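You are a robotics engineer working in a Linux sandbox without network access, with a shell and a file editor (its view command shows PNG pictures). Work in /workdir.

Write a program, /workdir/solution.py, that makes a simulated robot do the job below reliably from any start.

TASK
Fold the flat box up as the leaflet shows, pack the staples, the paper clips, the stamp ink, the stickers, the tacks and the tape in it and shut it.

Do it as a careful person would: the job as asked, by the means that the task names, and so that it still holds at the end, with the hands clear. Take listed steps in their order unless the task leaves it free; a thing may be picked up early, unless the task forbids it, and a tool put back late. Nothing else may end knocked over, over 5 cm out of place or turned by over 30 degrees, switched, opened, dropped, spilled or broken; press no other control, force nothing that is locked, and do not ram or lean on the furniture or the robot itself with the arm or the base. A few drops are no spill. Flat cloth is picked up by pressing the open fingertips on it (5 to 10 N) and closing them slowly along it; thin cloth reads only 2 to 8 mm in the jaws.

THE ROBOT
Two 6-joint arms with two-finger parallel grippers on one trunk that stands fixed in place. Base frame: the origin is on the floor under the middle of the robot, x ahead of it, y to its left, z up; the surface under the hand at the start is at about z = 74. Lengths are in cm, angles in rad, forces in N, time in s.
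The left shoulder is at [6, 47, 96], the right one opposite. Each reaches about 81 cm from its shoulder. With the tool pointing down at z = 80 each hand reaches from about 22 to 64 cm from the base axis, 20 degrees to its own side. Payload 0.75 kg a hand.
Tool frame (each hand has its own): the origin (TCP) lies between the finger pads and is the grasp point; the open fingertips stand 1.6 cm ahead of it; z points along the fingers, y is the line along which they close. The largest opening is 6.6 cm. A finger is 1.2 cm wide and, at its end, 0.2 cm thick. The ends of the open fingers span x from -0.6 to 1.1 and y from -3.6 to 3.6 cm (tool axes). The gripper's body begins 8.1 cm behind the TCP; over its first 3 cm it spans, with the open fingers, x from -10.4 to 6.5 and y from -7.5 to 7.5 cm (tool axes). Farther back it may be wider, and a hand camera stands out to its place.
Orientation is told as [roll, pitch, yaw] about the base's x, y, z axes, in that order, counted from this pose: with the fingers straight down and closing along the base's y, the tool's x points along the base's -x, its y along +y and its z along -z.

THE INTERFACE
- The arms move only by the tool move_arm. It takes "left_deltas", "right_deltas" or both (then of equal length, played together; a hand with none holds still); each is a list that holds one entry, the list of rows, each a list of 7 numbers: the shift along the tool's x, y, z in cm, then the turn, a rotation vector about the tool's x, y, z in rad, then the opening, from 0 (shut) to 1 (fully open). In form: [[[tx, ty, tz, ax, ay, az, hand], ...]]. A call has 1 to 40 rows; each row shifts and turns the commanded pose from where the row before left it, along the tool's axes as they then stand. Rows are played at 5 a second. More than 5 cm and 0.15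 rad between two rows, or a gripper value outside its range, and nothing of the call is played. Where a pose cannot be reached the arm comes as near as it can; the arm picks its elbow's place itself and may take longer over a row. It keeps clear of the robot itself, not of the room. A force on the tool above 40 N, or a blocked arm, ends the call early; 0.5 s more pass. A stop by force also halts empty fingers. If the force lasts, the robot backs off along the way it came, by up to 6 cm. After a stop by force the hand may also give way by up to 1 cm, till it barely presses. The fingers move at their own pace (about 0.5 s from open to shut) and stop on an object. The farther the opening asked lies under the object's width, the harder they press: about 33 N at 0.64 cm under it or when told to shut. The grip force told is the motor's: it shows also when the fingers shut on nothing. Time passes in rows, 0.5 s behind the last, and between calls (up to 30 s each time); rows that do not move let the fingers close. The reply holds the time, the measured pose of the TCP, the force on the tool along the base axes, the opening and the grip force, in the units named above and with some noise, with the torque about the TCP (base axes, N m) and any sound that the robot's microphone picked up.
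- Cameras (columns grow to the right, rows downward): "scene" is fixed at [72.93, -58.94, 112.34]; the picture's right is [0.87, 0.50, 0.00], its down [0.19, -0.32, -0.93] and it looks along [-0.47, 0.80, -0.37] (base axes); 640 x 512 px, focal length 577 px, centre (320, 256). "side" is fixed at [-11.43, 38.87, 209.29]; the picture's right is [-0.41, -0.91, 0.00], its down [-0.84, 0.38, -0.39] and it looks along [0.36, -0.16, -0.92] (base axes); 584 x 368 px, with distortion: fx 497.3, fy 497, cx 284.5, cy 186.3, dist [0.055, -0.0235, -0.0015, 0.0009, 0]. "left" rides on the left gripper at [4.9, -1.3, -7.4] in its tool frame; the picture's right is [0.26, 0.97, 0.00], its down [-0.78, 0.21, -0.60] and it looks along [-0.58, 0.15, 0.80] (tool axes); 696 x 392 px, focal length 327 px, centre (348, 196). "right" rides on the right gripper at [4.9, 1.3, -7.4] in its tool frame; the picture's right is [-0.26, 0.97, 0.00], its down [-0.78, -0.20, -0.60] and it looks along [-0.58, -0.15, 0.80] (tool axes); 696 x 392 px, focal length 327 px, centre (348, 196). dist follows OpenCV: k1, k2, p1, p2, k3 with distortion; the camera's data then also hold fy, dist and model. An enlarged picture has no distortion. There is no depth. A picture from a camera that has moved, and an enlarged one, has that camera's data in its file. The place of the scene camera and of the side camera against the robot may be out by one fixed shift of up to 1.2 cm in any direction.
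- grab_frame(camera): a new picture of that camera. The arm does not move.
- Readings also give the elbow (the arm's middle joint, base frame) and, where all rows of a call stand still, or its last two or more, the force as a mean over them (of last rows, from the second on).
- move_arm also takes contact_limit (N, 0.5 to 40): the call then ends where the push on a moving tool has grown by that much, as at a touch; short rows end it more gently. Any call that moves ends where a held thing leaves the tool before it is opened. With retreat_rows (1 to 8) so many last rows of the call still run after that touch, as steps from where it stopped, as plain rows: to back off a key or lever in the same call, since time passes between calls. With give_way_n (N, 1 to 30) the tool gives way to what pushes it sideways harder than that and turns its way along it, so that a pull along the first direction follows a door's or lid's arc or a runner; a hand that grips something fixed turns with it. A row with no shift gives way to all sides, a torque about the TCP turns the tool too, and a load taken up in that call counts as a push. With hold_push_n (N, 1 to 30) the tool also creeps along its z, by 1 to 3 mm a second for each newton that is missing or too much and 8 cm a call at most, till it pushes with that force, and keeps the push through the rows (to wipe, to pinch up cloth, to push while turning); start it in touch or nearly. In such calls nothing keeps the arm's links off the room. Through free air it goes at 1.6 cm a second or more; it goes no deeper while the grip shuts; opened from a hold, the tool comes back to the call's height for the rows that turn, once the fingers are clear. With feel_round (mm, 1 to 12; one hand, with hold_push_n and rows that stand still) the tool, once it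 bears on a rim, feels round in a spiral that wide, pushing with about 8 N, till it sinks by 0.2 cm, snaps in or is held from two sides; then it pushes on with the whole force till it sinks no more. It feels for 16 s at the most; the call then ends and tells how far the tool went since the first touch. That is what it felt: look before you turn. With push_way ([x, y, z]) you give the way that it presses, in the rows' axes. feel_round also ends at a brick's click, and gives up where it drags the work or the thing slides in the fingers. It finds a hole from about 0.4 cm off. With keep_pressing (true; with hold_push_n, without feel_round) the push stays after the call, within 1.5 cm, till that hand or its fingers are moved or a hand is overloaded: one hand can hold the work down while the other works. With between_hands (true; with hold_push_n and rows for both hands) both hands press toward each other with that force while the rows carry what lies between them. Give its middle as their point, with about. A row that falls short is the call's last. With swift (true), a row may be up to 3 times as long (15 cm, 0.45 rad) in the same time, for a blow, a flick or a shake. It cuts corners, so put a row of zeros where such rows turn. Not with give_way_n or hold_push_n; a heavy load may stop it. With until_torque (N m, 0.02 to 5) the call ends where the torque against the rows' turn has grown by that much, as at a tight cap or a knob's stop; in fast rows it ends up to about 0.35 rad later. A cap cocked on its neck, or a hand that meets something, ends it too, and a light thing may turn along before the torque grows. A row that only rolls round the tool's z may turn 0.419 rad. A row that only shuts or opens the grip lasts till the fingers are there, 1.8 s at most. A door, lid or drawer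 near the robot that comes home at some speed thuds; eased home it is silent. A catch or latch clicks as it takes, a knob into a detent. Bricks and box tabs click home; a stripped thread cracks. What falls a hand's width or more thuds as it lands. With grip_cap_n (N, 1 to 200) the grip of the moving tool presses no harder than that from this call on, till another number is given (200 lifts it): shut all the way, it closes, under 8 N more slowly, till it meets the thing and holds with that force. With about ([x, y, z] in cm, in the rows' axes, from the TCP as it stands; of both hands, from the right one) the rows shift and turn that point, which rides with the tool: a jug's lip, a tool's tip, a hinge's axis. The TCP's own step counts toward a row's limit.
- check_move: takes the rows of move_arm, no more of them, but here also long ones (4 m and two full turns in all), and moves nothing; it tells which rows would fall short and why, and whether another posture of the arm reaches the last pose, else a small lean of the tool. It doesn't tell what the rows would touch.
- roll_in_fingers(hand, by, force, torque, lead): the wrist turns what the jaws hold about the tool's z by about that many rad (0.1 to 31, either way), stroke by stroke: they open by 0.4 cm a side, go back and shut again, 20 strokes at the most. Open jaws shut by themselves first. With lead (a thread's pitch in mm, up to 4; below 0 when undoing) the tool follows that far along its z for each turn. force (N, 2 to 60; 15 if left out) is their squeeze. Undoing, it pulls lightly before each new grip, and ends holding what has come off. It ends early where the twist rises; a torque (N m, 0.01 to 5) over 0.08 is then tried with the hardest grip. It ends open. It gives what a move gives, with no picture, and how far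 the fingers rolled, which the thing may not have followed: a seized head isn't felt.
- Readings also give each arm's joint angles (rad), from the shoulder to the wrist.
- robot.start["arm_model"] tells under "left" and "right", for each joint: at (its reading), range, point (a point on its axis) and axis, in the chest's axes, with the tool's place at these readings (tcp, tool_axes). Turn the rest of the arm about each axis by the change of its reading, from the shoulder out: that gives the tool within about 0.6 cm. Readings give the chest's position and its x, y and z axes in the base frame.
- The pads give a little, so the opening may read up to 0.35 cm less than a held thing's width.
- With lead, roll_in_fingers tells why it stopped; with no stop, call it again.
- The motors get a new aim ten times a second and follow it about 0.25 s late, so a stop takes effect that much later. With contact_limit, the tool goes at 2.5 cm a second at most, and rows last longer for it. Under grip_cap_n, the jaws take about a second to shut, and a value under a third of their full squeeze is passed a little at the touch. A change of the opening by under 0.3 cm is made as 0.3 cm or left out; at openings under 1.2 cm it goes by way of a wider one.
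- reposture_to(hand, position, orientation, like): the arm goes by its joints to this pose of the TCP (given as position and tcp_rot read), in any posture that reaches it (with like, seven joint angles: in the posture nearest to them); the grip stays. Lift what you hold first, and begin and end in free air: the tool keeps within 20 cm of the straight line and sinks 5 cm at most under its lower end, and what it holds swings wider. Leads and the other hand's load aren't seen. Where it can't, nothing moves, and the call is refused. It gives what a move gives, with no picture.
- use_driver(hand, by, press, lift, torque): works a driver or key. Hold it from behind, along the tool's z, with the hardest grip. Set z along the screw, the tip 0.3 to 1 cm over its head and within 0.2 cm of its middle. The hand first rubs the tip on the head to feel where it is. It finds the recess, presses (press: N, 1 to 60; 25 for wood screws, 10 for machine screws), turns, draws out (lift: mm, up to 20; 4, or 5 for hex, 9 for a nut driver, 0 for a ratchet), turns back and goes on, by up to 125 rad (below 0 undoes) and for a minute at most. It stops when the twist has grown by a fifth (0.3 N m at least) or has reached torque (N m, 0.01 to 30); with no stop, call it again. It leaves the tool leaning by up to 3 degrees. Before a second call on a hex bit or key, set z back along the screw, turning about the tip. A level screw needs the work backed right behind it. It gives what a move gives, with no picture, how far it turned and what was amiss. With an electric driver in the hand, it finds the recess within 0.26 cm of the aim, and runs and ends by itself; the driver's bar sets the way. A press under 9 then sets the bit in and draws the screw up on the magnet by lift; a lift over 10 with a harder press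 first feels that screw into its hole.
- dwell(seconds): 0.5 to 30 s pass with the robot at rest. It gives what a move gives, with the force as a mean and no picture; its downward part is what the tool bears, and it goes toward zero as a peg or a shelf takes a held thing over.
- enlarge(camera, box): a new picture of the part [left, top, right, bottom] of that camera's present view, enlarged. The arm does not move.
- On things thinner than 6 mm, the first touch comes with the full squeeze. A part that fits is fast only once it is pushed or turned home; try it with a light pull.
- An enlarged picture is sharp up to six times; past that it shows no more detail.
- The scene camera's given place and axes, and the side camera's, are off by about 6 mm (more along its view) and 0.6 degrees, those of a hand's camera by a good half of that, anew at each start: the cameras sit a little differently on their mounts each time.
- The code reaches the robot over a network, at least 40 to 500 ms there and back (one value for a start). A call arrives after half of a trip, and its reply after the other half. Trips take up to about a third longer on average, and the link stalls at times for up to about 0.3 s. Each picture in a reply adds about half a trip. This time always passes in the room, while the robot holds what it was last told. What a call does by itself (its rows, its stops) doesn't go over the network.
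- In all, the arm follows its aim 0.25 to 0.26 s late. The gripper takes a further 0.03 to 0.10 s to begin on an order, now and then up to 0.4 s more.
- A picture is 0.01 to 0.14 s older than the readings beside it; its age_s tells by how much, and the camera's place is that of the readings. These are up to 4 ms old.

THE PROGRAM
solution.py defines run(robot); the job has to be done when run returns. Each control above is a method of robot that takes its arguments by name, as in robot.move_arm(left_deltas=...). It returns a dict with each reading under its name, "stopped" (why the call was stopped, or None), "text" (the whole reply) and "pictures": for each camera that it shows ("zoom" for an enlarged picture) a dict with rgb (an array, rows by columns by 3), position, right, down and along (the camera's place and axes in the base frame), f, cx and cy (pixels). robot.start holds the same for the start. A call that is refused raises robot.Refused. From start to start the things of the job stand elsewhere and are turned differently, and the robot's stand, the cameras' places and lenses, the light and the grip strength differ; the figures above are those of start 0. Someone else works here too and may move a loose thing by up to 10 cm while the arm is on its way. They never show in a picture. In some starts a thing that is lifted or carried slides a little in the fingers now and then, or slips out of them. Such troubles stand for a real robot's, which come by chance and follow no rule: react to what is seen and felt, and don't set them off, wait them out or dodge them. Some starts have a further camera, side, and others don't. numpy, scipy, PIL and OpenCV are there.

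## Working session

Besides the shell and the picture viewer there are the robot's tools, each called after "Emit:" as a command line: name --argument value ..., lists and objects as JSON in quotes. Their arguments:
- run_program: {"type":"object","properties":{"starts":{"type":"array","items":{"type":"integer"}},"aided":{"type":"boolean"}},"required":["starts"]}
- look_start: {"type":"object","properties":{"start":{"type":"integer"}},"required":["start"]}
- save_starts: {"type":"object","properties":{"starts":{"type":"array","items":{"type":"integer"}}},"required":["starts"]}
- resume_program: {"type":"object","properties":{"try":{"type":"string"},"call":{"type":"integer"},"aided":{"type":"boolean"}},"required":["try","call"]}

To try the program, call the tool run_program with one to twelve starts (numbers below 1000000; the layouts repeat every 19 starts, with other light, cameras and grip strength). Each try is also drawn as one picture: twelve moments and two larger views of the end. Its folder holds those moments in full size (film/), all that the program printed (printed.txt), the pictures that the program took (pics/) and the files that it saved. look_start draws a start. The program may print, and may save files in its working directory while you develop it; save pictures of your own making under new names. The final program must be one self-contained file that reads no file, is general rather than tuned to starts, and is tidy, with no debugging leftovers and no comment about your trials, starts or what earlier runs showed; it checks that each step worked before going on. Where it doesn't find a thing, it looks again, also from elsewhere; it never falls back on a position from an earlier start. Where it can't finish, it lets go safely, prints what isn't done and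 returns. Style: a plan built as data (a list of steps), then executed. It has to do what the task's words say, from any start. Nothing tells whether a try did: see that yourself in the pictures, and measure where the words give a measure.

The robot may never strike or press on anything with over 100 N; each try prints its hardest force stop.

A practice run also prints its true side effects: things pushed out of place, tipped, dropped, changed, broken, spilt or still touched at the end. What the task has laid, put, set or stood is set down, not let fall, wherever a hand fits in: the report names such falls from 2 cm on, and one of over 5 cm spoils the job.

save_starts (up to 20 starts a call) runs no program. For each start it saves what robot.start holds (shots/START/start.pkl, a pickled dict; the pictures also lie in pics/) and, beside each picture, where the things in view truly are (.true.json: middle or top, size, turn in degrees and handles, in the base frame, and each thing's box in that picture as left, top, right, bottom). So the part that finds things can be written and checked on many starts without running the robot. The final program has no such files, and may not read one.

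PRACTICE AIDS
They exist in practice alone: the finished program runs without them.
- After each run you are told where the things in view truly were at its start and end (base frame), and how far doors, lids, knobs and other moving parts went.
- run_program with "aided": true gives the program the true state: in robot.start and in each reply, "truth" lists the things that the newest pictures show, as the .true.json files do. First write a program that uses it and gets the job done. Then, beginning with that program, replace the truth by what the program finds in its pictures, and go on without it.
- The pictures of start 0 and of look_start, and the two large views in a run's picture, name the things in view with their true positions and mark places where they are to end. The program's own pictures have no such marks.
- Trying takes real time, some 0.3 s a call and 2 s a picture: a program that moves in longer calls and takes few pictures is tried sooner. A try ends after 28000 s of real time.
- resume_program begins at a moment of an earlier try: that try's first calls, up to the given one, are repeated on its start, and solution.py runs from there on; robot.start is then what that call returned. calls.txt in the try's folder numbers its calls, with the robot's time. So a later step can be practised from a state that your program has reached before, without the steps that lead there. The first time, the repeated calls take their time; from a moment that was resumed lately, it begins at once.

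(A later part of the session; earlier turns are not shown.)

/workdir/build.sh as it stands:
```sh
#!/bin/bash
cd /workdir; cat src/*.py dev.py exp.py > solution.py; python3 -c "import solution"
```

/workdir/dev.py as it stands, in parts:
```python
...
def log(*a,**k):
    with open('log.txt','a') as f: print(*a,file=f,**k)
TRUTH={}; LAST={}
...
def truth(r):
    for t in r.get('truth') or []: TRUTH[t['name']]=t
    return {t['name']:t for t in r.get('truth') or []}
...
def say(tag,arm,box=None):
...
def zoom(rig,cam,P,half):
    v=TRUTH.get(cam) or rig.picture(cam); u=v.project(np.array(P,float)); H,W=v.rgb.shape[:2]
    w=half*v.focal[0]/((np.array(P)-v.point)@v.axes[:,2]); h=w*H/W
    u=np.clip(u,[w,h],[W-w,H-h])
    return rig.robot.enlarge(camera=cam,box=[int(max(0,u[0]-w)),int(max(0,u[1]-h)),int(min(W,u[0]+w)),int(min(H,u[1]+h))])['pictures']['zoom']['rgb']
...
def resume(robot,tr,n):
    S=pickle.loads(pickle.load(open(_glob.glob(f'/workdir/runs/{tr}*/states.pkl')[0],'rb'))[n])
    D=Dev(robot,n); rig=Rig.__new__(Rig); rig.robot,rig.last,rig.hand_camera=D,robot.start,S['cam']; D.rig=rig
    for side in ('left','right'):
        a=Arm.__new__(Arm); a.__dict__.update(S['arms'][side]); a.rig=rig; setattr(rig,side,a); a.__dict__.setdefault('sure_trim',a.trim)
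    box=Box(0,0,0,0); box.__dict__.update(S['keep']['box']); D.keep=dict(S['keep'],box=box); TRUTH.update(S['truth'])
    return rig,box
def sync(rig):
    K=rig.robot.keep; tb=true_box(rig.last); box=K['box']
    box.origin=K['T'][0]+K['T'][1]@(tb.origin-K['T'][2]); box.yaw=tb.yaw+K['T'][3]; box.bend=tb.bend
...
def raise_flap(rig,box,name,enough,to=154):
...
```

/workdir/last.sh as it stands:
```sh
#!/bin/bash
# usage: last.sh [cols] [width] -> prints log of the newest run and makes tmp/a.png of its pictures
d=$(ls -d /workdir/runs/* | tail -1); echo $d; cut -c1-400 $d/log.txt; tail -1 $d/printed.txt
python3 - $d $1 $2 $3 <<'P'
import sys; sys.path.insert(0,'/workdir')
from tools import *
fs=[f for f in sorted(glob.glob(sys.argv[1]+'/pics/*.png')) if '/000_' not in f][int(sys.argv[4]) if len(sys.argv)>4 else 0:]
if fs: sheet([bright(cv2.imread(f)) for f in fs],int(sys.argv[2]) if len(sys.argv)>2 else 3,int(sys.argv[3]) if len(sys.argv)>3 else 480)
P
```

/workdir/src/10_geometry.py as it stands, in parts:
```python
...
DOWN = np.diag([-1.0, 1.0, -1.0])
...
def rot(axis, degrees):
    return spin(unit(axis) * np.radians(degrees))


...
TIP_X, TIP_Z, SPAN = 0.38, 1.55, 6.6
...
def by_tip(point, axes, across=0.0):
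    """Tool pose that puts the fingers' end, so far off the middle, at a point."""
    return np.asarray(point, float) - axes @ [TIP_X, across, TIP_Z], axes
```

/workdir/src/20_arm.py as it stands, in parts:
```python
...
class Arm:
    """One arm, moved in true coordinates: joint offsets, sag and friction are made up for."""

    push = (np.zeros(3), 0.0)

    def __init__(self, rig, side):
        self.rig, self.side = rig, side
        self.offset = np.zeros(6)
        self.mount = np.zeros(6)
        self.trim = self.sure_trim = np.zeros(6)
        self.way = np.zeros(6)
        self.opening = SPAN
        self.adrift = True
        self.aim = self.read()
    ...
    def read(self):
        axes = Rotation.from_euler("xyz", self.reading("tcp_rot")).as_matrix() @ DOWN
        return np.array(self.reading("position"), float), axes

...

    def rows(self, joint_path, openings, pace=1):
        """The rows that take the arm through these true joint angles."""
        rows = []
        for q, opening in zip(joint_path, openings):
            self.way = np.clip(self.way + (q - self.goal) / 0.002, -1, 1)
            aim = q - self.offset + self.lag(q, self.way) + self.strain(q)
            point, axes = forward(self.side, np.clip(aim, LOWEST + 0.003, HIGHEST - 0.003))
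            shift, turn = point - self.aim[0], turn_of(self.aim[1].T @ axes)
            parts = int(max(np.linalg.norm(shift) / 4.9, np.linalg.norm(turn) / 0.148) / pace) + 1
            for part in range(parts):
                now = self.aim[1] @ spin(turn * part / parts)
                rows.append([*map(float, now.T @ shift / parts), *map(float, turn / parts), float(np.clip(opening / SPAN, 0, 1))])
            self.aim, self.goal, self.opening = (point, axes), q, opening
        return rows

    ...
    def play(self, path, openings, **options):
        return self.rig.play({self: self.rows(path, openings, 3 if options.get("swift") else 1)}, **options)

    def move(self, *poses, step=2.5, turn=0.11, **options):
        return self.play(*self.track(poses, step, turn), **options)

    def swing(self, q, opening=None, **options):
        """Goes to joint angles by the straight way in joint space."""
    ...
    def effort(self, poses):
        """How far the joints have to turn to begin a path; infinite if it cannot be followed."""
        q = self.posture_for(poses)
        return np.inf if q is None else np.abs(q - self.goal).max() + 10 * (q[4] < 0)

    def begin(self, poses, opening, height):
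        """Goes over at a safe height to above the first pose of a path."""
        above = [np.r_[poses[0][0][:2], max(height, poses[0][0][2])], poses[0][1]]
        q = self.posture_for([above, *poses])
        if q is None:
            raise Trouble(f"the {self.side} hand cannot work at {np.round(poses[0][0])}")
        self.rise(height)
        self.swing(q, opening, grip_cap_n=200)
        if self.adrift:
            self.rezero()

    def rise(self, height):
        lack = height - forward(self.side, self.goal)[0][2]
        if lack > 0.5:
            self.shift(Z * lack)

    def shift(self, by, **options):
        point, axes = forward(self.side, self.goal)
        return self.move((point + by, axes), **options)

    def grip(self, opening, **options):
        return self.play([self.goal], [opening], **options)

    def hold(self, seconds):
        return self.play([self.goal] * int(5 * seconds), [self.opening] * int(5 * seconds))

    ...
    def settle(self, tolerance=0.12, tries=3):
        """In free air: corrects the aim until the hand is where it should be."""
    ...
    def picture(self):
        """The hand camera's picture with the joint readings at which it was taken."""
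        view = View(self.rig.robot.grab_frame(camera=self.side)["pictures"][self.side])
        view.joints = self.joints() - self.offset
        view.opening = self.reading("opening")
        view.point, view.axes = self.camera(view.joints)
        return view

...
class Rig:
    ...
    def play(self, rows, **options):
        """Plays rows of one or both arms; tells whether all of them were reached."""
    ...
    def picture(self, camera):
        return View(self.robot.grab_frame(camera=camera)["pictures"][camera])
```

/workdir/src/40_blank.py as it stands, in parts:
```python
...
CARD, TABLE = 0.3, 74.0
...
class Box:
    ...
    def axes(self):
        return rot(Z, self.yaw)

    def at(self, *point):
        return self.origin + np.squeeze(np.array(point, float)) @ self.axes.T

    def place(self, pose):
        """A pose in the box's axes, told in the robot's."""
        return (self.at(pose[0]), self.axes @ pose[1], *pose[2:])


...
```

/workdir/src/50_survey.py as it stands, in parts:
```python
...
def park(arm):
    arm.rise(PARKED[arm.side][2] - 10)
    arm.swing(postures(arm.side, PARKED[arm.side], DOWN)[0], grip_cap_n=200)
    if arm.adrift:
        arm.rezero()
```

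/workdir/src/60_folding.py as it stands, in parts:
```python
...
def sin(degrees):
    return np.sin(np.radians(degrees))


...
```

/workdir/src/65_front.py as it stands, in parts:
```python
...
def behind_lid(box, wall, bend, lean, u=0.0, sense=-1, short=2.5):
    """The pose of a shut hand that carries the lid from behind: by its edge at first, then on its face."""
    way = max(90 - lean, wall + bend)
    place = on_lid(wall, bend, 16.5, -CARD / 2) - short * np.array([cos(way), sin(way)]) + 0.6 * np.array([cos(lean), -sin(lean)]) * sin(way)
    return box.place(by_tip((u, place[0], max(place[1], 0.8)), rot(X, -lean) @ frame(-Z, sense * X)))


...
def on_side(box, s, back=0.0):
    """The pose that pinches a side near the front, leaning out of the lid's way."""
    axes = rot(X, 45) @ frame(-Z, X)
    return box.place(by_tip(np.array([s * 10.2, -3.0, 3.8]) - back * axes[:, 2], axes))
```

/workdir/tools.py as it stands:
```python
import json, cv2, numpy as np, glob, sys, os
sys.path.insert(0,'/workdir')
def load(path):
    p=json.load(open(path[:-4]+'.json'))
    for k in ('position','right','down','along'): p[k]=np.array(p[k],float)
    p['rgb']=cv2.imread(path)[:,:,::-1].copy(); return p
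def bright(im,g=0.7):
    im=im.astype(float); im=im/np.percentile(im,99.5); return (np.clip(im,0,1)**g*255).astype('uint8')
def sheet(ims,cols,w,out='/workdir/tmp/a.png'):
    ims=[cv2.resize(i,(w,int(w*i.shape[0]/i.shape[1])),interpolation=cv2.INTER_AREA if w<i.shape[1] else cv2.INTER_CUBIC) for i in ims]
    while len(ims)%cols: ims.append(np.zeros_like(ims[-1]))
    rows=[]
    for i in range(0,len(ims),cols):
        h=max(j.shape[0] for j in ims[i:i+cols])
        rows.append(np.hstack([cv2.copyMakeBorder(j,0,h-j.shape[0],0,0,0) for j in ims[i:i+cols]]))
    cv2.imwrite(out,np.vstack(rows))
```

```bash
cd /workdir; ./last.sh 2 560
```

```text
/workdir/runs/079_start11
[38.14 17.84 74.14] -7.971093441235904 {'front wall': 89.6, 'wall top': 79.5, 'inner wall': 99.6, 'back wall': -0.0, 'lid': 0.0, 'lid flap': 102.6, 'left side': 89.2, 'left lid wing': 95.4, 'left front ear': 89.6, 'left back ear': 84.7, 'right side': 89.1, 'right lid wing': 99.6, 'right front ear': 87.1, 'right back ear': 83.9}
[0.1  0.7  0.71]
#362 == held t=774 r tip=[-10.    -2.87   4.29] miss=[0.2 0.1 0.5] F=[ 0 -4  4] o=0.18/33 box=38.4,17.8,-9,0 LS=90 RW=100 WT=81 IW=98 FW=90 LBE=85 FLAP=103
1 0.813985931897427 0.5871521763480796 0.9042195110999465
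-1 2.4977511835703696 2.539198727602677 2.2285709383828247
#366 wing t=780 l tip=[ 9.55 25.17  2.51] miss=[ 0.2  0.2 -0. ] F=[2 0 3] o=0.18/33 box=38.3,18.0,-8,0 RW=98
#367 up t=784 l tip=[ 9.63 12.76 16.34] miss=[0.3 0.7 0. ] F=[0 5 1] o=0.18/33 box=38.3,18.0,-9,0 RW=96 LID=8 LBE=88
#370 held t=790 l tip=[ 9.68 12.65 16.36] miss=[0.4 0.6 0. ] F=[0 3 1] o=0.18/33 box=38.3,18.0,-9,0 
#371 down t=792 l tip=[ 9.44 21.94 10.47] miss=[0.1 0.3 0.1] F=[ 4 -1 -1] o=0.18/33 box=38.2,18.1,-8,0 RW=97 LID=0 LBE=86
#373 == off t=795 l tip=[ 8.59 20.62 16.08] miss=[-0.1  0.1 -0.2] F=[ 0  0 -1] o=3.48/0 box=38.2,18.1,-8,0 
```

View /workdir/tmp/a.png

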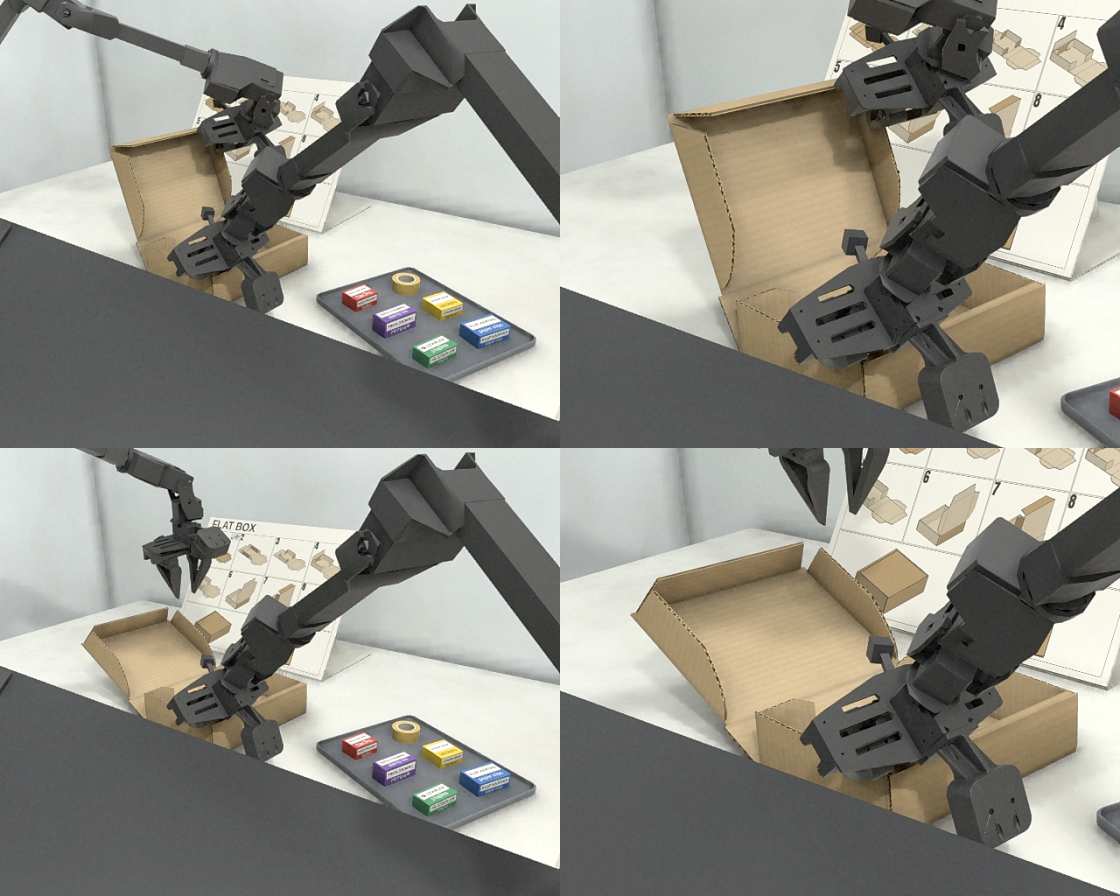

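```bash
cd /workdir; cat > exp.py <<'E'
def run(robot):
    rig,box=resume(robot,'079',373); L,R=rig.left,rig.right; sync(rig)
    u,sense=3,1
    first=behind_lid(box,8,0,40,u,sense); out=(first[0]+box.axes@[0,3.5,0.3],first[1])
    A=[behind_lid(box,*s,u,sense) for s in ((8,0,40),(18,2,40),(30,4,35),(46,8,25),(62,12,15),(78,16,5),(88,22,0),(90,32,0))]
    B=[behind_lid(box,*s,u,sense) for s in ((90,42,0),(90,52,0),(90,62,0),(90,68,0),(90,74,0),(90,80,0),(90,86,0),(90,90,0))]
    L.begin([out,*A,*B],0,box.origin[2]+16); L.move(out); say('behind',L,box)
    L.move(*A); say('A',L,box); L.hold(4); say('A',L,box)
    zoom(rig,'scene',box.at(0,0,10),22)
    R.grip(3.5); R.move(on_side(box,-1,7)); park(R); say('== right off',R,box)
    for k,p in enumerate(B):
        L.move(p); say('B',L,box)
        if k in (3,7): zoom(rig,'scene',box.at(0,0,4),16)
    L.hold(8); say('held',L,box)
    L.rise(box.origin[2]+12); say('== up',L,box); L.hold(5); say('== later',L,box)
    zoom(rig,'scene',box.at(0,0,4),16)
E
./build.sh
```

```text
(no output)
```

Emit:
resume_program --try "079_start11" --call 373 --aided true

```text
start 11: the program ran to its end; ended at 845 s after 27 calls; force stops 0; side effects: flat box lid is still touched; picture: runs/080_start11/film.png
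truly, at the start (base frame, cm): flat box middle [42.7, 23.6, 74.1], turned -3.0 degrees; staples middle [33.3, -20.1, 75.3], turned -22.0 degrees; flat box inside top [42.7, 23.8, 74.3], turned -3.0 degrees; paper clips middle [41.3, -23.9, 75.4], turned -29.0 degrees; stamp ink middle [36.6, -13.1, 75.7], turned -23.0 degrees; stickers middle [44.6, -16.8, 75.3], turned -27.0 degrees; tacks middle [39.9, -6.0, 75.4], turned -20.0 degrees; tape middle [47.9, -9.7, 75.3], turned -28.0 degrees; grey goods tray middle [40.6, -14.9, 74.6], turned -25.0 degrees; flat box left front ear middle [29.3, 13.0, 74.1], turned to -0.0 degrees (shut 90.0, open 0.0); flat box inner wall middle [41.8, 6.4, 74.1], turned to -0.0 degrees (shut 90.0, open 0.0); flat box wall top middle [41.9, 9.3, 74.1], turned to -0.0 degrees (shut 90.0, open 0.0); flat box front wall middle [42.1, 12.3, 74.1], turned to -0.0 degrees (shut 90.0, open 0.0); flat box left side middle [29.9, 24.3, 74.1], turned to 0.0 degrees (shut 90.0, open 0.0); flat box right front ear middle [54.9, 11.7, 74.1], turned to -0.0 degrees (shut 90.0, open 0.0); flat box left back ear middle [30.5, 35.5, 74.1], turned to 0.0 degrees (shut 90.0, open 0.0)
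truly, at the end (base frame, cm): flat box middle [35.9, 10.3, 74.1], turned -20.0 degrees; staples middle [33.3, -20.2, 75.3], turned -22.0 degrees; flat box inside top [35.9, 10.4, 74.3], turned -20.0 degrees; paper clips middle [41.3, -23.9, 75.4], turned -29.0 degrees; stamp ink middle [36.6, -13.1, 75.7], turned -23.0 degrees; stickers middle [44.6, -16.8, 75.3], turned -27.0 degrees; tacks middle [39.9, -6.0, 75.4], turned -20.0 degrees; tape middle [47.9, -9.7, 75.3], turned -28.0 degrees; flat box lid middle [36.9, 13.0, 84.4], turned to 60.0 degrees (shut 90.0, open 0.0); flat box right lid wing middle [45.2, 8.4, 83.0], turned to 96.9 degrees (shut 90.0, open 0.0); flat box lid flap middle [34.4, 6.1, 87.4], turned to 102.2 degrees (shut 90.0, open 0.0); flat box right back ear middle [45.6, 15.7, 76.8], turned to 89.1 degrees (shut 90.0, open 0.0); flat box back wall middle [39.0, 18.8, 76.8], turned to 82.4 degrees (shut 90.0, open 0.0); flat box right side middle [45.5, 6.8, 76.8], turned to 89.2 degrees (shut 90.0, open 0.0); flat box left lid wing middle [27.4, 14.8, 83.0], turned to 95.3 degrees (shut 90.0, open 0.0); flat box wall top middle [33.1, 2.4, 79.5], turned to 80.8 degrees (shut 90.0, open 0.0)
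truly, parts that move: flat box left front ear turns from 90 (shut) to 0 (open) degrees: -0 at the start, -0 to -0 on the way, -0 at the end; flat box inner wall turns from 90 (shut) to 0 (open) degrees: -0 at the start, -0 to 99.5 on the way, 98.4 at the end; flat box wall top turns from 90 (shut) to 0 (open) degrees: -0 at the start, -0 to 80.8 on the way, 80.8 at the end; flat box front wall turns from 90 (shut) to 0 (open) degrees: -0 at the start, -0 to 89.6 on the way, 89.5 at the end; flat box left side turns from 90 (shut) to 0 (open) degrees: 0 at the start, 0 to 90.4 on the way, 90.2 at the end; flat box right front ear turns from 90 (shut) to 0 (open) degrees: -0 at the start, -0 to -0 on the way, -0 at the end; flat box left back ear turns from 90 (shut) to 0 (open) degrees: 0 at the start, 0 to 90 on the way, 90 at the end; flat box right lid wing turns from 90 (shut) to 0 (open) degrees: 99.6 at the start, 95.6 to 99.6 on the way, 96.9 at the end
```

```bash
cd /workdir; ./last.sh 2 560 1
```

```text
/workdir/runs/080_start11
#375 behind t=799 l tip=[ 3.03 33.01  1.15] miss=[0.1 0.4 0. ] F=[-2 -1  1] o=0.00/26 box=38.2,18.1,-8,0 LS=90 WT=81 IW=98 FW=90 FLAP=103 LBE=86 RW=97
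#376 A t=804 l tip=[ 3.09  2.24 17.54] miss=[0.1 0.3 0. ] F=[-2  2  0] o=0.00/26 box=38.2,18.1,-8,0 LID=30 LW=95
#377 A t=809 l tip=[ 3.22  2.14 17.56] miss=[0.3 0.2 0.1] F=[-3  2  0] o=0.00/26 box=38.2,18.1,-8,0 
#383 == right off t=819 r tip=[ -0.3  -54.53  24.41] miss=[0.1 0.1 0.1] F=[1 2 1] o=3.48/0 box=36.5,11.2,-18,0 LID=20 BW=78 RBE=89 LBE=89 RS=89
#384 B t=820 l tip=[ 2.92  0.05 16.14] miss=[-0.   0.2  0.1] F=[-2  2  1] o=0.00/26 box=36.4,11.2,-18,0 LID=23 BW=83
#385 B t=821 l tip=[ 2.77 -1.68 14.35] miss=[-0.2  0.3  0.1] F=[-1  2  0] o=0.00/26 box=36.4,11.1,-18,0 LID=24 BW=88
#386 B t=822 l tip=[ 3.16 -2.79 12.39] miss=[0.2 0.5 0.1] F=[-2  4  0] o=0.00/26 box=36.2,10.2,-20,0 LID=26 BW=90 RBE=90 LBE=90
#387 B t=823 l tip=[ 3.36 -3.3  11.05] miss=[0.5 0.7 0.1] F=[-1  4  1] o=0.00/26 box=36.2,10.2,-20,0 LID=34
#390 B t=824 l tip=[ 3.42 -3.82  9.73] miss=[0.5 0.7 0.2] F=[0 4 2] o=0.00/26 box=36.2,10.2,-20,0 LID=46
#391 B t=826 l tip=[ 3.24 -4.78  8.23] miss=[0.3 0.2 0.1] F=[-2  4  3] o=0.00/26 box=36.2,10.2,-20,0 LID=63
#392 B t=827 l tip=[ 3.18 -5.17  6.94] miss=[0.2 0.1 0.3] F=[0 0 2] o=0.00/26 box=36.2,10.2,-20,0 LID=77
#393 B t=828 l tip=[ 3.13 -5.31  6.  ] miss=[0.1 0.  0.3] F=[ 0 -1  3] o=0.00/26 box=36.2,10.2,-20,0 LID=87
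#396 held t=837 l tip=[ 3.02 -5.21  5.73] miss=[0.  0.1 0. ] F=[0 0 2] o=0.00/25 box=36.1,10.2,-20,0 LID=89
#397 == up t=838 l tip=[ 2.93 -5.33 10.51] miss=[-0.1  0.   0.1] F=[ 0  0 -1] o=0.00/26 box=35.9,10.3,-20,0 LID=61 RBE=89 BW=83
#398 == later t=844 l tip=[ 3.   -5.33 10.69] miss=[-0.   0.   0.2] F=[ 0 -1 -1] o=0.00/26 box=35.9,10.3,-20,0 
```

View /workdir/tmp/a.png

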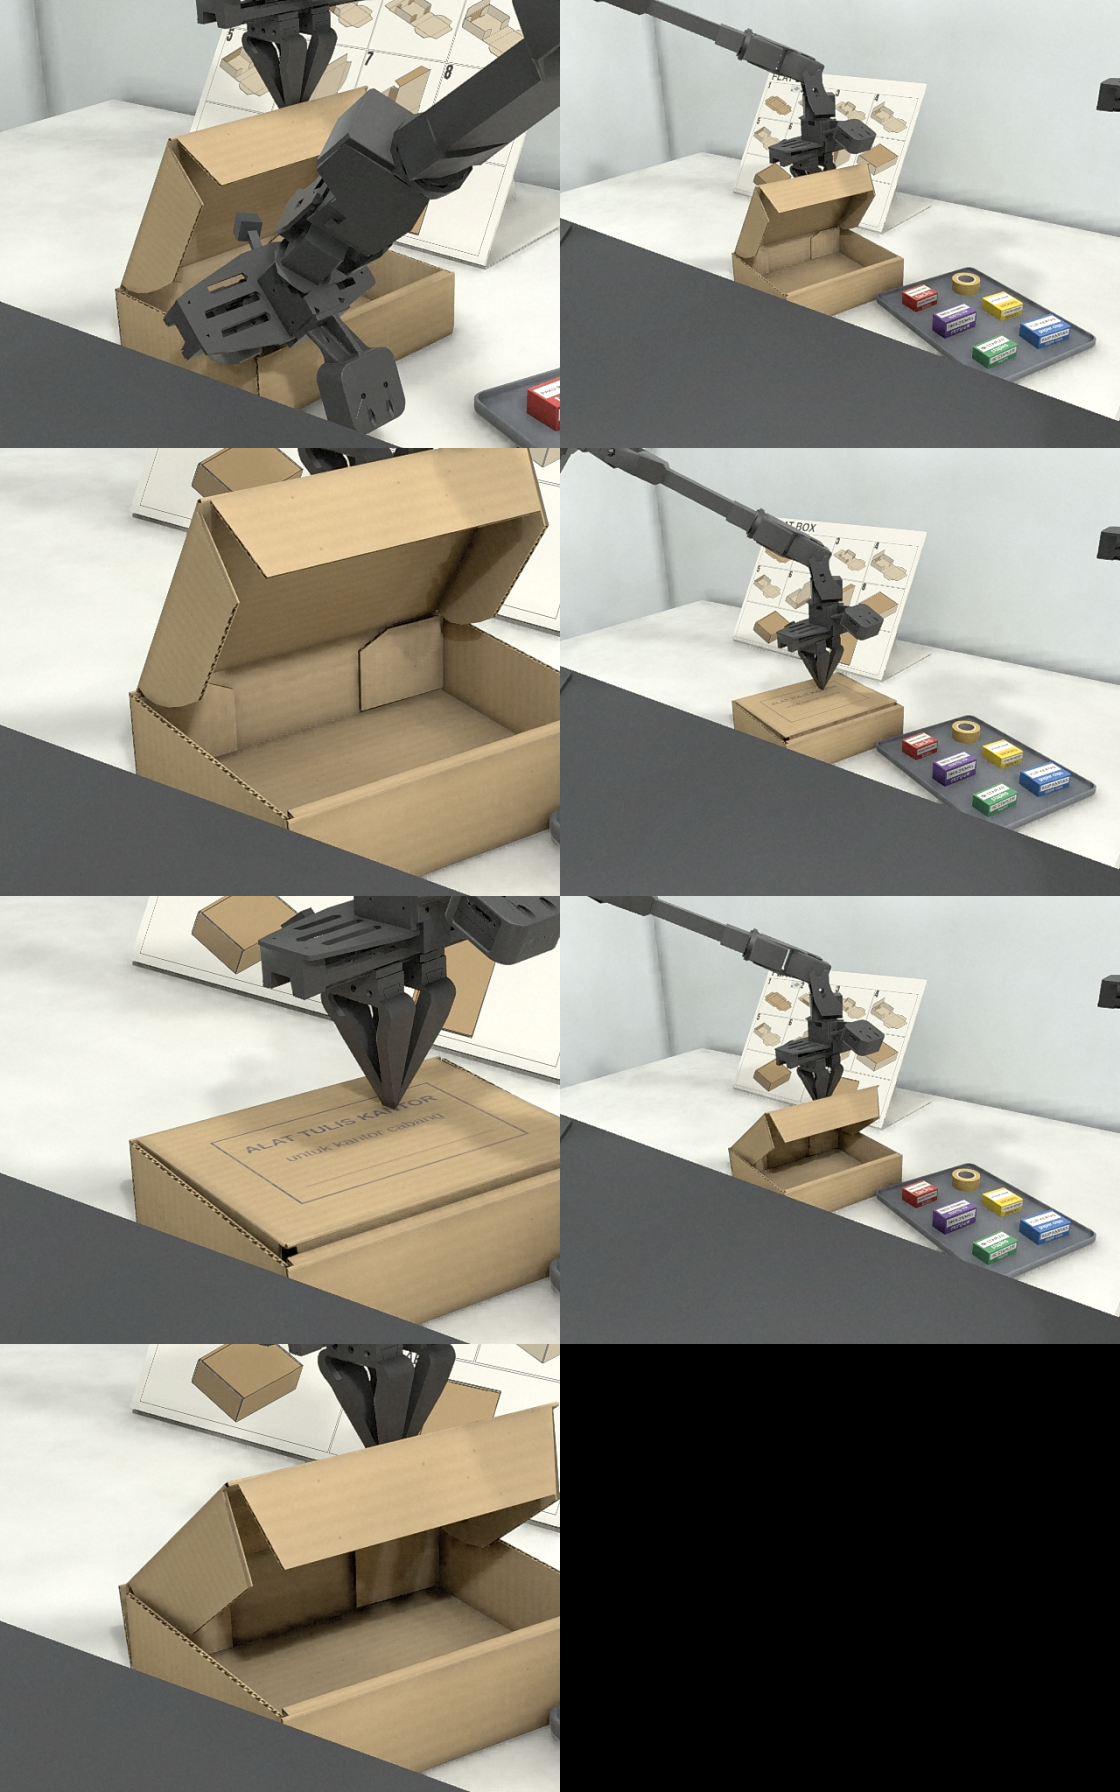

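```bash
cd /workdir; cat > exp.py <<'E'
def run(robot):
    rig,box=resume(robot,'080',396); L,R=rig.left,rig.right; sync(rig)
    for k in range(4):
        L.shift(-Z*0.45); say('press',L,box)
    L.hold(10); say('held',L,box)
    zoom(rig,'scene',box.at(0,0,4),14)
    for k in range(5):
        L.shift(Z*0.7); say('up',L,box)
    for k in range(5):
        L.shift(Z*2.5); say('up',L,box)
    L.hold(5); say('== later',L,box)
    zoom(rig,'scene',box.at(0,0,4),16)
E
./build.sh
```

```text
(no output)
```

Emit:
resume_program --try "080_start11" --call 396 --aided true

```text
start 11: the program ran to its end; ended at 871 s after 21 calls; force stops 0; side effects: none; picture: runs/081_start11/film.png
truly, at the start (base frame, cm): flat box middle [42.7, 23.6, 74.1], turned -3.0 degrees; staples middle [33.3, -20.1, 75.3], turned -22.0 degrees; flat box inside top [42.7, 23.8, 74.3], turned -3.0 degrees; paper clips middle [41.3, -23.9, 75.4], turned -29.0 degrees; stamp ink middle [36.6, -13.1, 75.7], turned -23.0 degrees; stickers middle [44.6, -16.8, 75.3], turned -27.0 degrees; tacks middle [39.9, -6.0, 75.4], turned -20.0 degrees; tape middle [47.9, -9.7, 75.3], turned -28.0 degrees; grey goods tray middle [40.6, -14.9, 74.6], turned -25.0 degrees; flat box left front ear middle [29.3, 13.0, 74.1], turned to -0.0 degrees (shut 90.0, open 0.0); flat box inner wall middle [41.8, 6.4, 74.1], turned to -0.0 degrees (shut 90.0, open 0.0); flat box wall top middle [41.9, 9.3, 74.1], turned to -0.0 degrees (shut 90.0, open 0.0); flat box front wall middle [42.1, 12.3, 74.1], turned to -0.0 degrees (shut 90.0, open 0.0); flat box left side middle [29.9, 24.3, 74.1], turned to 0.0 degrees (shut 90.0, open 0.0); flat box right front ear middle [54.9, 11.7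, 74.1], turned to -0.0 degrees (shut 90.0, open 0.0); flat box left back ear middle [30.5, 35.5, 74.1], turned to 0.0 degrees (shut 90.0, open 0.0)
truly, at the end (base frame, cm): flat box middle [36.2, 10.1, 74.1], turned -20.0 degrees; staples middle [33.3, -20.2, 75.3], turned -22.0 degrees; flat box inside top [36.2, 10.3, 74.3], turned -20.0 degrees; paper clips middle [41.3, -23.9, 75.4], turned -29.0 degrees; stamp ink middle [36.6, -13.1, 75.7], turned -23.0 degrees; stickers middle [44.6, -16.9, 75.3], turned -27.0 degrees; tacks middle [39.9, -6.1, 75.4], turned -20.0 degrees; tape middle [47.9, -9.8, 75.3], turned -28.0 degrees; flat box lid flap middle [37.8, 14.6, 92.6], turned to 102.3 degrees (shut 90.0, open 0.0); flat box lid middle [39.4, 18.9, 86.1], turned to 56.9 degrees (shut 90.0, open 0.0); flat box right lid wing middle [47.5, 13.7, 85.7], turned to 96.9 degrees (shut 90.0, open 0.0); flat box left lid wing middle [29.7, 20.2, 85.7], turned to 95.2 degrees (shut 90.0, open 0.0); flat box right back ear middle [45.9, 15.6, 76.8], turned to 87.0 degrees (shut 90.0, open 0.0); flat box wall top middle [33.3, 2.3, 79.5], turned to 80.8 degrees (shut 90.0, open 0.0); flat box right side middle [45.7, 6.6, 76.8], turned to 89.5 degrees (shut 90.0, open 0.0); flat box back wall middle [39.7, 19.8, 76.3], turned to 52.0 degrees (shut 90.0, open 0.0)
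truly, parts that move: flat box left front ear turns from 90 (shut) to 0 (open) degrees: -0 at the start, -0 to 89.6 on the way, 89.6 at the end; flat box inner wall turns from 90 (shut) to 0 (open) degrees: -0 at the start, -0 to 98.4 on the way, 98.4 at the end; flat box wall top turns from 90 (shut) to 0 (open) degrees: -0 at the start, -0 to 80.8 on the way, 80.8 at the end; flat box front wall turns from 90 (shut) to 0 (open) degrees: -0 at the start, -0 to 89.5 on the way, 89.5 at the end; flat box left side turns from 90 (shut) to 0 (open) degrees: 0 at the start, 0 to 90.4 on the way, 90.2 at the end; flat box right front ear turns from 90 (shut) to 0 (open) degrees: -0 at the start, -0 to -0 on the way, -0 at the end; flat box left back ear turns from 90 (shut) to 0 (open) degrees: 0 at the start, 0 to 90 on the way, 89.4 at the end; flat box right lid wing turns from 90 (shut) to 0 (open) degrees: 96.9 at the start, 96.9 to 96.9 on the way, 96.9 at the end
```

```bash
cd /workdir; ./last.sh 2 560 1
```

```text
/workdir/runs/081_start11
#397 press t=838 l tip=[3.32 3.61 5.53] miss=[0.  0.1 0.3] F=[ 1 -1  4] o=0.00/26 box=36.1,10.3,-20,0 LID=92 BW=90 RBE=90 RW=97 RS=89 FLAP=102 WT=81 IW=98
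#398 press t=839 l tip=[3.33 3.6  5.43] miss=[0.1 0.1 0.6] F=[-3  2 11] o=0.00/26 box=36.1,10.2,-20,0 
#399 press t=840 l tip=[3.37 3.58 5.43] miss=[0.1 0.1 1.1] F=[-4  4 18] o=0.00/26 box=36.1,10.2,-20,0 
#400 press t=841 l tip=[3.43 3.55 5.48] miss=[0.1 0.  1.6] F=[-8  8 24] o=0.00/26 box=36.1,10.2,-20,0 
#402 held t=853 l tip=[3.63 3.54 5.46] miss=[ 0.3 -0.   1.6] F=[-5  6 21] o=0.00/26 box=36.3,10.1,-20,0 
#405 up t=855 l tip=[3.59 3.56 5.46] miss=[ 0.3 -0.   0.9] F=[1 0 3] o=0.00/27 box=36.3,10.1,-20,0 
#406 up t=856 l tip=[3.46 3.63 5.69] miss=[0.2 0.1 0.4] F=[ 1  0 -1] o=0.00/26 box=36.2,10.2,-20,0 LBE=90
#407 up t=857 l tip=[3.28 3.67 6.23] miss=[0.  0.2 0.2] F=[ 0  0 -1] o=0.00/26 box=36.2,10.2,-20,0 LID=86 BW=89
#408 up t=858 l tip=[3.23 3.7  6.82] miss=[0.  0.2 0.1] F=[ 1  0 -1] o=0.00/26 box=36.1,10.2,-20,0 LID=81 BW=88
#409 up t=859 l tip=[3.15 3.74 7.39] miss=[-0.1  0.3 -0. ] F=[ 0  0 -1] o=0.00/26 box=36.1,10.2,-20,0 LID=77 BW=86
#410 up t=860 l tip=[3.3  3.56 9.93] miss=[0.  0.1 0. ] F=[ 0  0 -2] o=0.00/26 box=36.2,10.1,-20,0 LID=63 BW=83 LW=95
#411 up t=861 l tip=[ 3.25  3.58 12.36] miss=[-0.   0.1 -0. ] F=[0 0 0] o=0.00/26 box=36.2,10.1,-20,0 LID=57 RBE=89 BW=78
#412 up t=862 l tip=[ 3.31  3.6  14.92] miss=[0.  0.1 0. ] F=[ 0  2 -1] o=0.00/26 box=36.2,10.1,-20,0 BW=72
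#413 up t=863 l tip=[ 3.23  3.44 17.37] miss=[-0.1 -0.  -0. ] F=[ 0 -1 -2] o=0.00/26 box=36.2,10.1,-20,0 BW=66
#414 up t=864 l tip=[ 3.27  3.42 19.84] miss=[-0.  -0.  -0.1] F=[ 1  0 -1] o=0.00/26 box=36.2,10.1,-20,0 RBE=87 BW=53
#415 == later t=870 l tip=[ 3.34  3.38 20.11] miss=[ 0.  -0.1  0.2] F=[ 1 -1  0] o=0.00/26 box=36.2,10.1,-20,0 BW=52
```

```bash
cd /workdir; cut -c1-260 runs/076_start11/log.txt; python3 - <<'E'
import json,glob,pickle
S={}
for s in range(19):
    T={}
    for f in glob.glob(f'shots/{s}/pics/*.true.json'):
        for t in json.load(open(f))['things']: T[t['name']]=t
    for n,t in T.items():
        if 'size' in t: S.setdefault(n,set()).add(tuple(t['size']))
    l=[t for n,t in T.items() if 'leaf' in n or 'tray' in n]
    print(s,T['flat box']['centre'][:2] if 'flat box' in T else None,[(t['name'][:9],t['centre'][:2],t['yaw']) for t in l])
for n in S: print(n,S[n])
E
```

```text
#282 == slid t=594 l tip=[9.56 0.45 7.  ] miss=[-0.5  0.5 -1.4] F=[ 0  1 -1] o=3.00/0 box=38.8,22.0,-5,0 RS=89 RBE=84 WT=80 IW=100 FW=90 LBE=85 LS=89
| press in=0.1,0.30 o=5.66 t=-1 F=37 g=0 a=0 h=0.0 | shut in=0.3,0.34 o=4.18 t=-3 F=24 g=9 a=0 h=0.1 | tilt 46 in=0.3,0.55 o=4.14 t=49 F=26 g=8 a=52 h=0.3
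| press in=-2.2,0.32 o=6.51 t=-2 F=26 g=0 a=25 h=0.2 | shut in=-1.9,0.37 o=5.77 t=-3 F=19 g=8 a=26 h=0.5 | tilt 99 in=-0.9,0.62 o=3.07 t=50 F=8 g=3 a=100 h=0.5
| press in=-4.1,0.37 o=6.51 t=-2 F=28 g=0 a=55 h=0.2 | over 164 in=-3.8,0.52 o=1.44 t=28 F=15 g=1 a=161 h=0.3 | held in=-3.7,0.50 o=1.44 t=27 F=15 g=2 a=162 h=0.3 | back in=-3.8,0.49 o=4.96 t=16 F=14 g=0 a=96 h=0.3
#315 == left lid wing t=666 l tip=[-12.22  23.09   6.69] miss=[-0.2  0.1 -0.3] F=[ 1  0 -1] o=6.59/0 box=39.6,21.9,-8,0 LW=96 RW=62
| press in=-0.8,0.45 o=5.85 t=-2 F=24 g=1 a=0 h=0.0 | shut in=-0.8,0.40 o=5.18 t=-3 F=29 g=9 a=0 h=0.1 | tilt 56 in=-0.8,0.51 o=4.59 t=48 F=28 g=10 a=56 h=-0.1
| press in=-2.9,0.48 o=6.40 t=-2 F=20 g=0 a=28 h=-0.2 | shut in=-2.5,0.46 o=6.25 t=-2 F=21 g=5 a=30 h=0.1 | tilt 115 in=-2.3,0.58 o=2.85 t=48 F=10 g=0 a=116 h=0.2
| press in=-4.9,0.48 o=6.55 t=-2 F=24 g=0 a=65 h=0.1 | over 178 in=-4.5,0.85 o=1.48 t=0 F=25 g=12 a=172 h=0.1 | held in=-4.5,0.89 o=1.48 t=0 F=25 g=12 a=172 h=0.1 | back in=-5.1,0.51 o=4.85 t=11 F=4 g=1 a=121 h=0.3
#348 == lid flap t=741 l tip=[-0.04 32.65  7.23] miss=[-0.  -0.   0.2] F=[-1  0 -1] o=6.55/0 box=39.1,18.0,-9,0 FLAP=103
0 [36.0, 30.8] [('grey good', [41.7, -11.5], -115.0)]
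1 [38.9, 33.9] [('grey good', [42.9, -6.8], 164.0)]
2 [42.9, 16.9] [('grey good', [44.5, -23.7], 60.0)]
3 [31.6, 20.8] [('grey good', [41.9, -18.6], -124.0)]
4 [30.3, 21.5] [('grey good', [38.4, -13.7], 154.0)]
5 [37.8, 17.2] [('grey good', [42.0, -19.0], 170.0)]
6 [36.3, 31.0] [('grey good', [46.8, -6.3], 178.0)]
7 [26.5, 5.1] []
8 [33.1, 28.9] [('grey good', [39.0, -6.6], 82.0)]
9 [31.2, 30.9] [('grey good', [41.7, -5.0], -50.0)]
10 [38.7, 32.9] [('grey good', [45.3, -10.1], 135.0)]
11 [42.7, 23.6] [('grey good', [40.6, -14.9], -25.0)]
12 [40.3, 22.2] [('grey good', [43.5, -15.1], -100.0)]
13 [52.1, 31.9] []
14 [28.2, 28.9] [('flat box ', [58.7, 34.9], -95.0)]
15 [31.6, 28.4] []
16 [37.1, 32.8] [('flat box ', [65.3, 31.0], -90.0), ('grey good', [37.7, -7.9], 59.0)]
17 [27.4, 29.0] [('grey good', [39.6, -6.5], 94.0), ('flat box ', [59.5, 31.0], -93.0)]
18 [47.1, 18.3] [('grey good', [61.0, -19.3], 122.0)]
flat box {(20.3, 17.3, 0.3)}
staples {(5.0, 2.8, 1.8)}
flat box inside {(17.6, 13.6)}
paper clips {(5.4, 3.6, 2.0)}
stamp ink {(5.6, 2.6, 2.6)}
stickers {(4.0, 4.0, 1.8)}
tacks {(4.2, 3.2, 2.0)}
tape {(4.2, 4.0, 1.8)}
grey goods tray {(19.0, 25.0, 1.2)}
flat box leaflet {(42.0, 19.3, 26.5)}
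```

```bash
cd /workdir; python3 - <<'E'
p='src/20_arm.py'; s=open(p).read()
s=s.replace("""    push = (np.zeros(3), 0.0)
""","""    push = (np.zeros(3), 0.0)
    squeeze = 200
""")
s=s.replace("""        return self.rig.play({self: self.rows(path, openings, 3 if options.get("swift") else 1)}, **options)
""","""        self.squeeze = options.pop("grip_cap_n", self.squeeze)
        return self.rig.play({self: self.rows(path, openings)}, grip_cap_n=self.squeeze, **options)
""")
s=s.replace("def rows(self, joint_path, openings, pace=1):","def rows(self, joint_path, openings):").replace("/ 0.148) / pace) + 1","/ 0.148)) + 1")
s=s.replace("""        self.swing(q, opening, grip_cap_n=200)
""","""        self.swing(q, opening, grip_cap_n=self.squeeze if opening is None else 200)
""")
open(p,'w').write(s)
E
cat > src/70_goods.py <<'E'


# ---------------------------------------------------------------- the goods

# Length, width, height, and the place in the box.
GOODS = {
    "staples": ((5.0, 2.8, 1.8), (5.6, -2.9)),
    "paper clips": ((5.4, 3.6, 2.0), (-5.4, -2.5)),
    "stamp ink": ((5.6, 2.6, 2.6), (0.0, 3.3)),
    "stickers": ((4.0, 4.0, 1.8), (5.8, 2.6)),
    "tacks": ((4.2, 3.2, 2.0), (-5.9, 3.0)),
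    "tape": ((4.2, 4.2, 1.8), (0.2, -2.2)),
}


def grasp(place, yaw, lean, back=0.0):
    """The pose that holds a thing standing at a place across its width, leaning along its length; or so far back from it."""
    axes = rot(Z, yaw) @ rot(Y, lean) @ DOWN
    return by_tip(place + Z * (0.5 + 0.7 * abs(sin(lean))) + (0.4 * abs(sin(lean)) - back) * axes[:, 2] * [1, 1, back > 0], axes)


def take(arm, place, yaw, lean, width):
    arm.begin([grasp(place, yaw, lean, 6), grasp(place, yaw, lean)], min(width + 2.4, SPAN), place[2] + 9)
    arm.move(grasp(place, yaw, lean, 4))
    arm.settle()
    arm.move(grasp(place, yaw, lean), step=1.5)
    arm.grip(0, grip_cap_n=20)
    arm.rise(place[2] + 4)


def put(arm, place, yaw, lean, width, height):
    pose = grasp(place, yaw, lean)
    arm.begin([pose], None, height)
    arm.move((pose[0] + Z * 1.0, pose[1]))
    arm.settle()
    arm.move(pose, step=0.4)
    arm.grip(width + 0.9)
    arm.move(grasp(place, yaw, lean, 4))
    arm.rise(height)
E
cat >> dev.py <<'E'
def true_good(rig,name):
    truth(rig.last); K=rig.robot.keep; t=TRUTH[name]
    return K['T'][0]+K['T'][1]@(np.r_[t['centre'][:2],t['foot_top_z'][0]]-K['T'][2]),t['yaw']+K['T'][3]
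E
cat > exp.py <<'E'
def run(robot):
    rig,box=resume(robot,'076',315); L,R=rig.left,rig.right; sync(rig); L.trim=L.sure_trim=np.zeros(6)
    raise_flap(rig,box,'right lid wing',88,164)
    raise_flap(rig,box,'lid flap',50)
    park(L)
    spot=np.array([26.,2.,box.origin[2]])
    for name,(size,slot) in GOODS.items():
        P,yaw=true_good(rig,name)
        ways=[(R.effort([grasp(P,yaw+t,l,6),grasp(P,yaw+t,l)])+abs(l)/10+R.effort([grasp(spot,y2,l,6),grasp(spot,y2,l)]),t,l,y2) for t in (0,180) for l in (0,15,-15) for y2 in (0,180)]
        e,t,l,y2=min(ways); log(name,round(e,1),t,l,y2)
        take(R,P,yaw+t,l,size[1]); say('took',R); put(R,spot,y2,l,size[1],box.origin[2]+9); say('put',R); 
        P,yaw=true_good(rig,name); log(P-spot,yaw); park(R)
        there=box.at(*slot,CARD)
        e,t,l,y2=min((L.effort([grasp(P,yaw+t,l,6),grasp(P,yaw+t,l)])+abs(l)/10+L.effort([grasp(there,box.yaw+y2,l,6),grasp(there,box.yaw+y2,l)]),t,l,y2) for t in (0,180) for l in (0,15,-15) for y2 in (0,180))
        take(L,P,yaw+t,l,size[1]); say('took',L); put(L,there,box.yaw+y2,l,size[1],box.origin[2]+11); say('put',L,box)
        P,yaw=true_good(rig,name); log(box.axes.T@(P-there),yaw-box.yaw); sync(rig)
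    park(L); say('== packed',L,box); zoom(rig,'scene',box.at(0,0,4),16); L.picture()
E
./build.sh
```

```text
(no output)
```

Emit:
resume_program --try "076_start11" --call 315 --aided true

```text
start 11: the program crashed; ended at 688 s after 7 calls; force stops 0; side effects: flat box lid is still touched; flat box right dust is still touched; picture: runs/082_start11/film.png
truly, at the start (base frame, cm): flat box middle [42.7, 23.6, 74.1], turned -3.0 degrees; staples middle [33.3, -20.1, 75.3], turned -22.0 degrees; flat box inside top [42.7, 23.8, 74.3], turned -3.0 degrees; paper clips middle [41.3, -23.9, 75.4], turned -29.0 degrees; stamp ink middle [36.6, -13.1, 75.7], turned -23.0 degrees; stickers middle [44.6, -16.8, 75.3], turned -27.0 degrees; tacks middle [39.9, -6.0, 75.4], turned -20.0 degrees; tape middle [47.9, -9.7, 75.3], turned -28.0 degrees; grey goods tray middle [40.6, -14.9, 74.6], turned -25.0 degrees; flat box left front ear middle [29.3, 13.0, 74.1], turned to -0.0 degrees (shut 90.0, open 0.0); flat box inner wall middle [41.8, 6.4, 74.1], turned to -0.0 degrees (shut 90.0, open 0.0); flat box wall top middle [41.9, 9.3, 74.1], turned to -0.0 degrees (shut 90.0, open 0.0); flat box front wall middle [42.1, 12.3, 74.1], turned to -0.0 degrees (shut 90.0, open 0.0); flat box left side middle [29.9, 24.3, 74.1], turned to 0.0 degrees (shut 90.0, open 0.0); flat box right front ear middle [54.9, 11.7, 74.1], turned to -0.0 degrees (shut 90.0, open 0.0); flat box left back ear middle [30.5, 35.5, 74.1], turned to 0.0 degrees (shut 90.0, open 0.0)
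truly, at the end (base frame, cm): flat box middle [38.8, 21.9, 74.2], turned -7.0 degrees; staples middle [33.3, -20.1, 75.3], turned -22.0 degrees; flat box inside top [38.8, 22.0, 74.3], turned -7.0 degrees; paper clips middle [41.3, -23.9, 75.4], turned -29.0 degrees; stamp ink middle [36.6, -13.1, 75.7], turned -23.0 degrees; stickers middle [44.6, -16.8, 75.3], turned -27.0 degrees; tacks middle [39.9, -6.0, 75.4], turned -20.0 degrees; tape middle [47.9, -9.7, 75.3], turned -28.0 degrees; flat box right lid wing middle [49.3, 43.2, 74.6], turned to 166.3 degrees (shut 90.0, open 0.0); flat box lid middle [41.6, 43.8, 74.1], turned to 0.1 degrees (shut 90.0, open 0.0); flat box lid flap middle [43.0, 54.1, 74.2], turned to 0.5 degrees (shut 90.0, open 0.0); flat box back wall middle [40.3, 33.1, 74.1], turned to -0.1 degrees (shut 90.0, open 0.0); flat box right back ear middle [47.1, 29.5, 76.8], turned to 84.0 degrees (shut 90.0, open 0.0); flat box left lid wing middle [32.3, 45.3, 76.2], turned to 95.5 degrees (shut 90.0, open 0.0); flat box left back ear middle [32.7, 31.3, 76.8], turned to 84.9 degrees (shut 90.0, open 0.0); flat box right side middle [48.9, 20.5, 76.8], turned to 89.1 degrees (shut 90.0, open 0.0)
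truly, parts that move: flat box left front ear turns from 90 (shut) to 0 (open) degrees: -0 at the start, -0 to -0 on the way, -0 at the end; flat box inner wall turns from 90 (shut) to 0 (open) degrees: -0 at the start, -0 to 99.6 on the way, 99.6 at the end; flat box wall top turns from 90 (shut) to 0 (open) degrees: -0 at the start, -0 to 79.5 on the way, 79.5 at the end; flat box front wall turns from 90 (shut) to 0 (open) degrees: -0 at the start, -0 to 89.6 on the way, 89.6 at the end; flat box left side turns from 90 (shut) to 0 (open) degrees: 0 at the start, 0 to 89.3 on the way, 89.2 at the end; flat box right front ear turns from 90 (shut) to 0 (open) degrees: -0 at the start, -0 to -0 on the way, -0 at the end; flat box left back ear turns from 90 (shut) to 0 (open) degrees: 0 at the start, 0 to 84.9 on the way, 84.9 at the end; flat box right lid wing turns from 90 (shut) to 0 (open) degrees: 61.9 at the start, 61.6 to 166.3 on the way, 166.3 at the end
Traceback (most recent call last):
  File "solution.py", line 965, in run
    raise_flap(rig,box,'right lid wing',88,164)
    ~~~~~~~~~~^^^^^^^^^^^^^^^^^^^^^^^^^^^^^^^^^
  File "solution.py", line 950, in raise_flap
    else: fold(L,f,a,0.4,to)
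          ~~~~^^^^^^^^^^^^^^
  File "solution.py", line 682, in fold
    arm.move(*[between(a)[0] for a in np.linspace(reached, rest_after(reached) - 8, 6)[1:]], turn=0.147, step=1.0)
    ~~~~~~~~^^^^^^^^^^^^^^^^^^^^^^^^^^^^^^^^^^^^^^^^^^^^^^^^^^^^^^^^^^^^^^^^^^^^^^^^^^^^^^^^^^^^^^^^^^^^^^^^^^^^^^
  File "solution.py", line 221, in move
    return self.play(*self.track(poses, step, turn), **options)
                      ~~~~~~~~~~^^^^^^^^^^^^^^^^^^^
  File "solution.py", line 210, in track
    raise Trouble(f"the {self.side} hand cannot reach {np.round(pose[0])}")
<run_path>.Trouble: the left hand cannot reach [49. 44. 77.]
```

```bash
cd /workdir; ./last.sh 2 560 1 | cut -c1-330
```

```text
/workdir/runs/082_start11
| press in=-4.7,0.51 o=6.47 t=-2 F=21 g=0 a=62 h=0.2 | over 164 in=-5.0,0.52 o=1.96 t=17 F=20 g=0 a=166 h=-0.4 | held in=-5.0,0.46 o=2.00 t=17 F=24 g=0 a=166 h=-0.4 
<run_path>.Trouble: the left hand cannot reach [49. 44. 77.]
```

```bash
cd /workdir; cat runs/082_start11/strain.txt | awk '{print $3,$4,$5,$6,$7,$8}' | python3 -c "
import sys,numpy as np
np.set_printoptions(precision=2,suppress=True)
print(np.loadtxt(sys.stdin))"
```

```text
[[ 0.1   0.64  1.44 -0.06  1.07  1.48]
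 [ 0.1   0.7   1.56 -0.07  0.92  1.48]
 [ 0.1   0.67  1.64 -0.07  0.87  1.48]
 [ 0.1   0.66  1.64 -0.07  0.87  1.48]
 [ 0.1   0.67  1.64 -0.07  0.87  1.48]
 [ 0.09  0.47  2.08 -0.05  0.28  1.45]
 [ 0.09  0.47  2.08 -0.04  0.29  1.44]]
```

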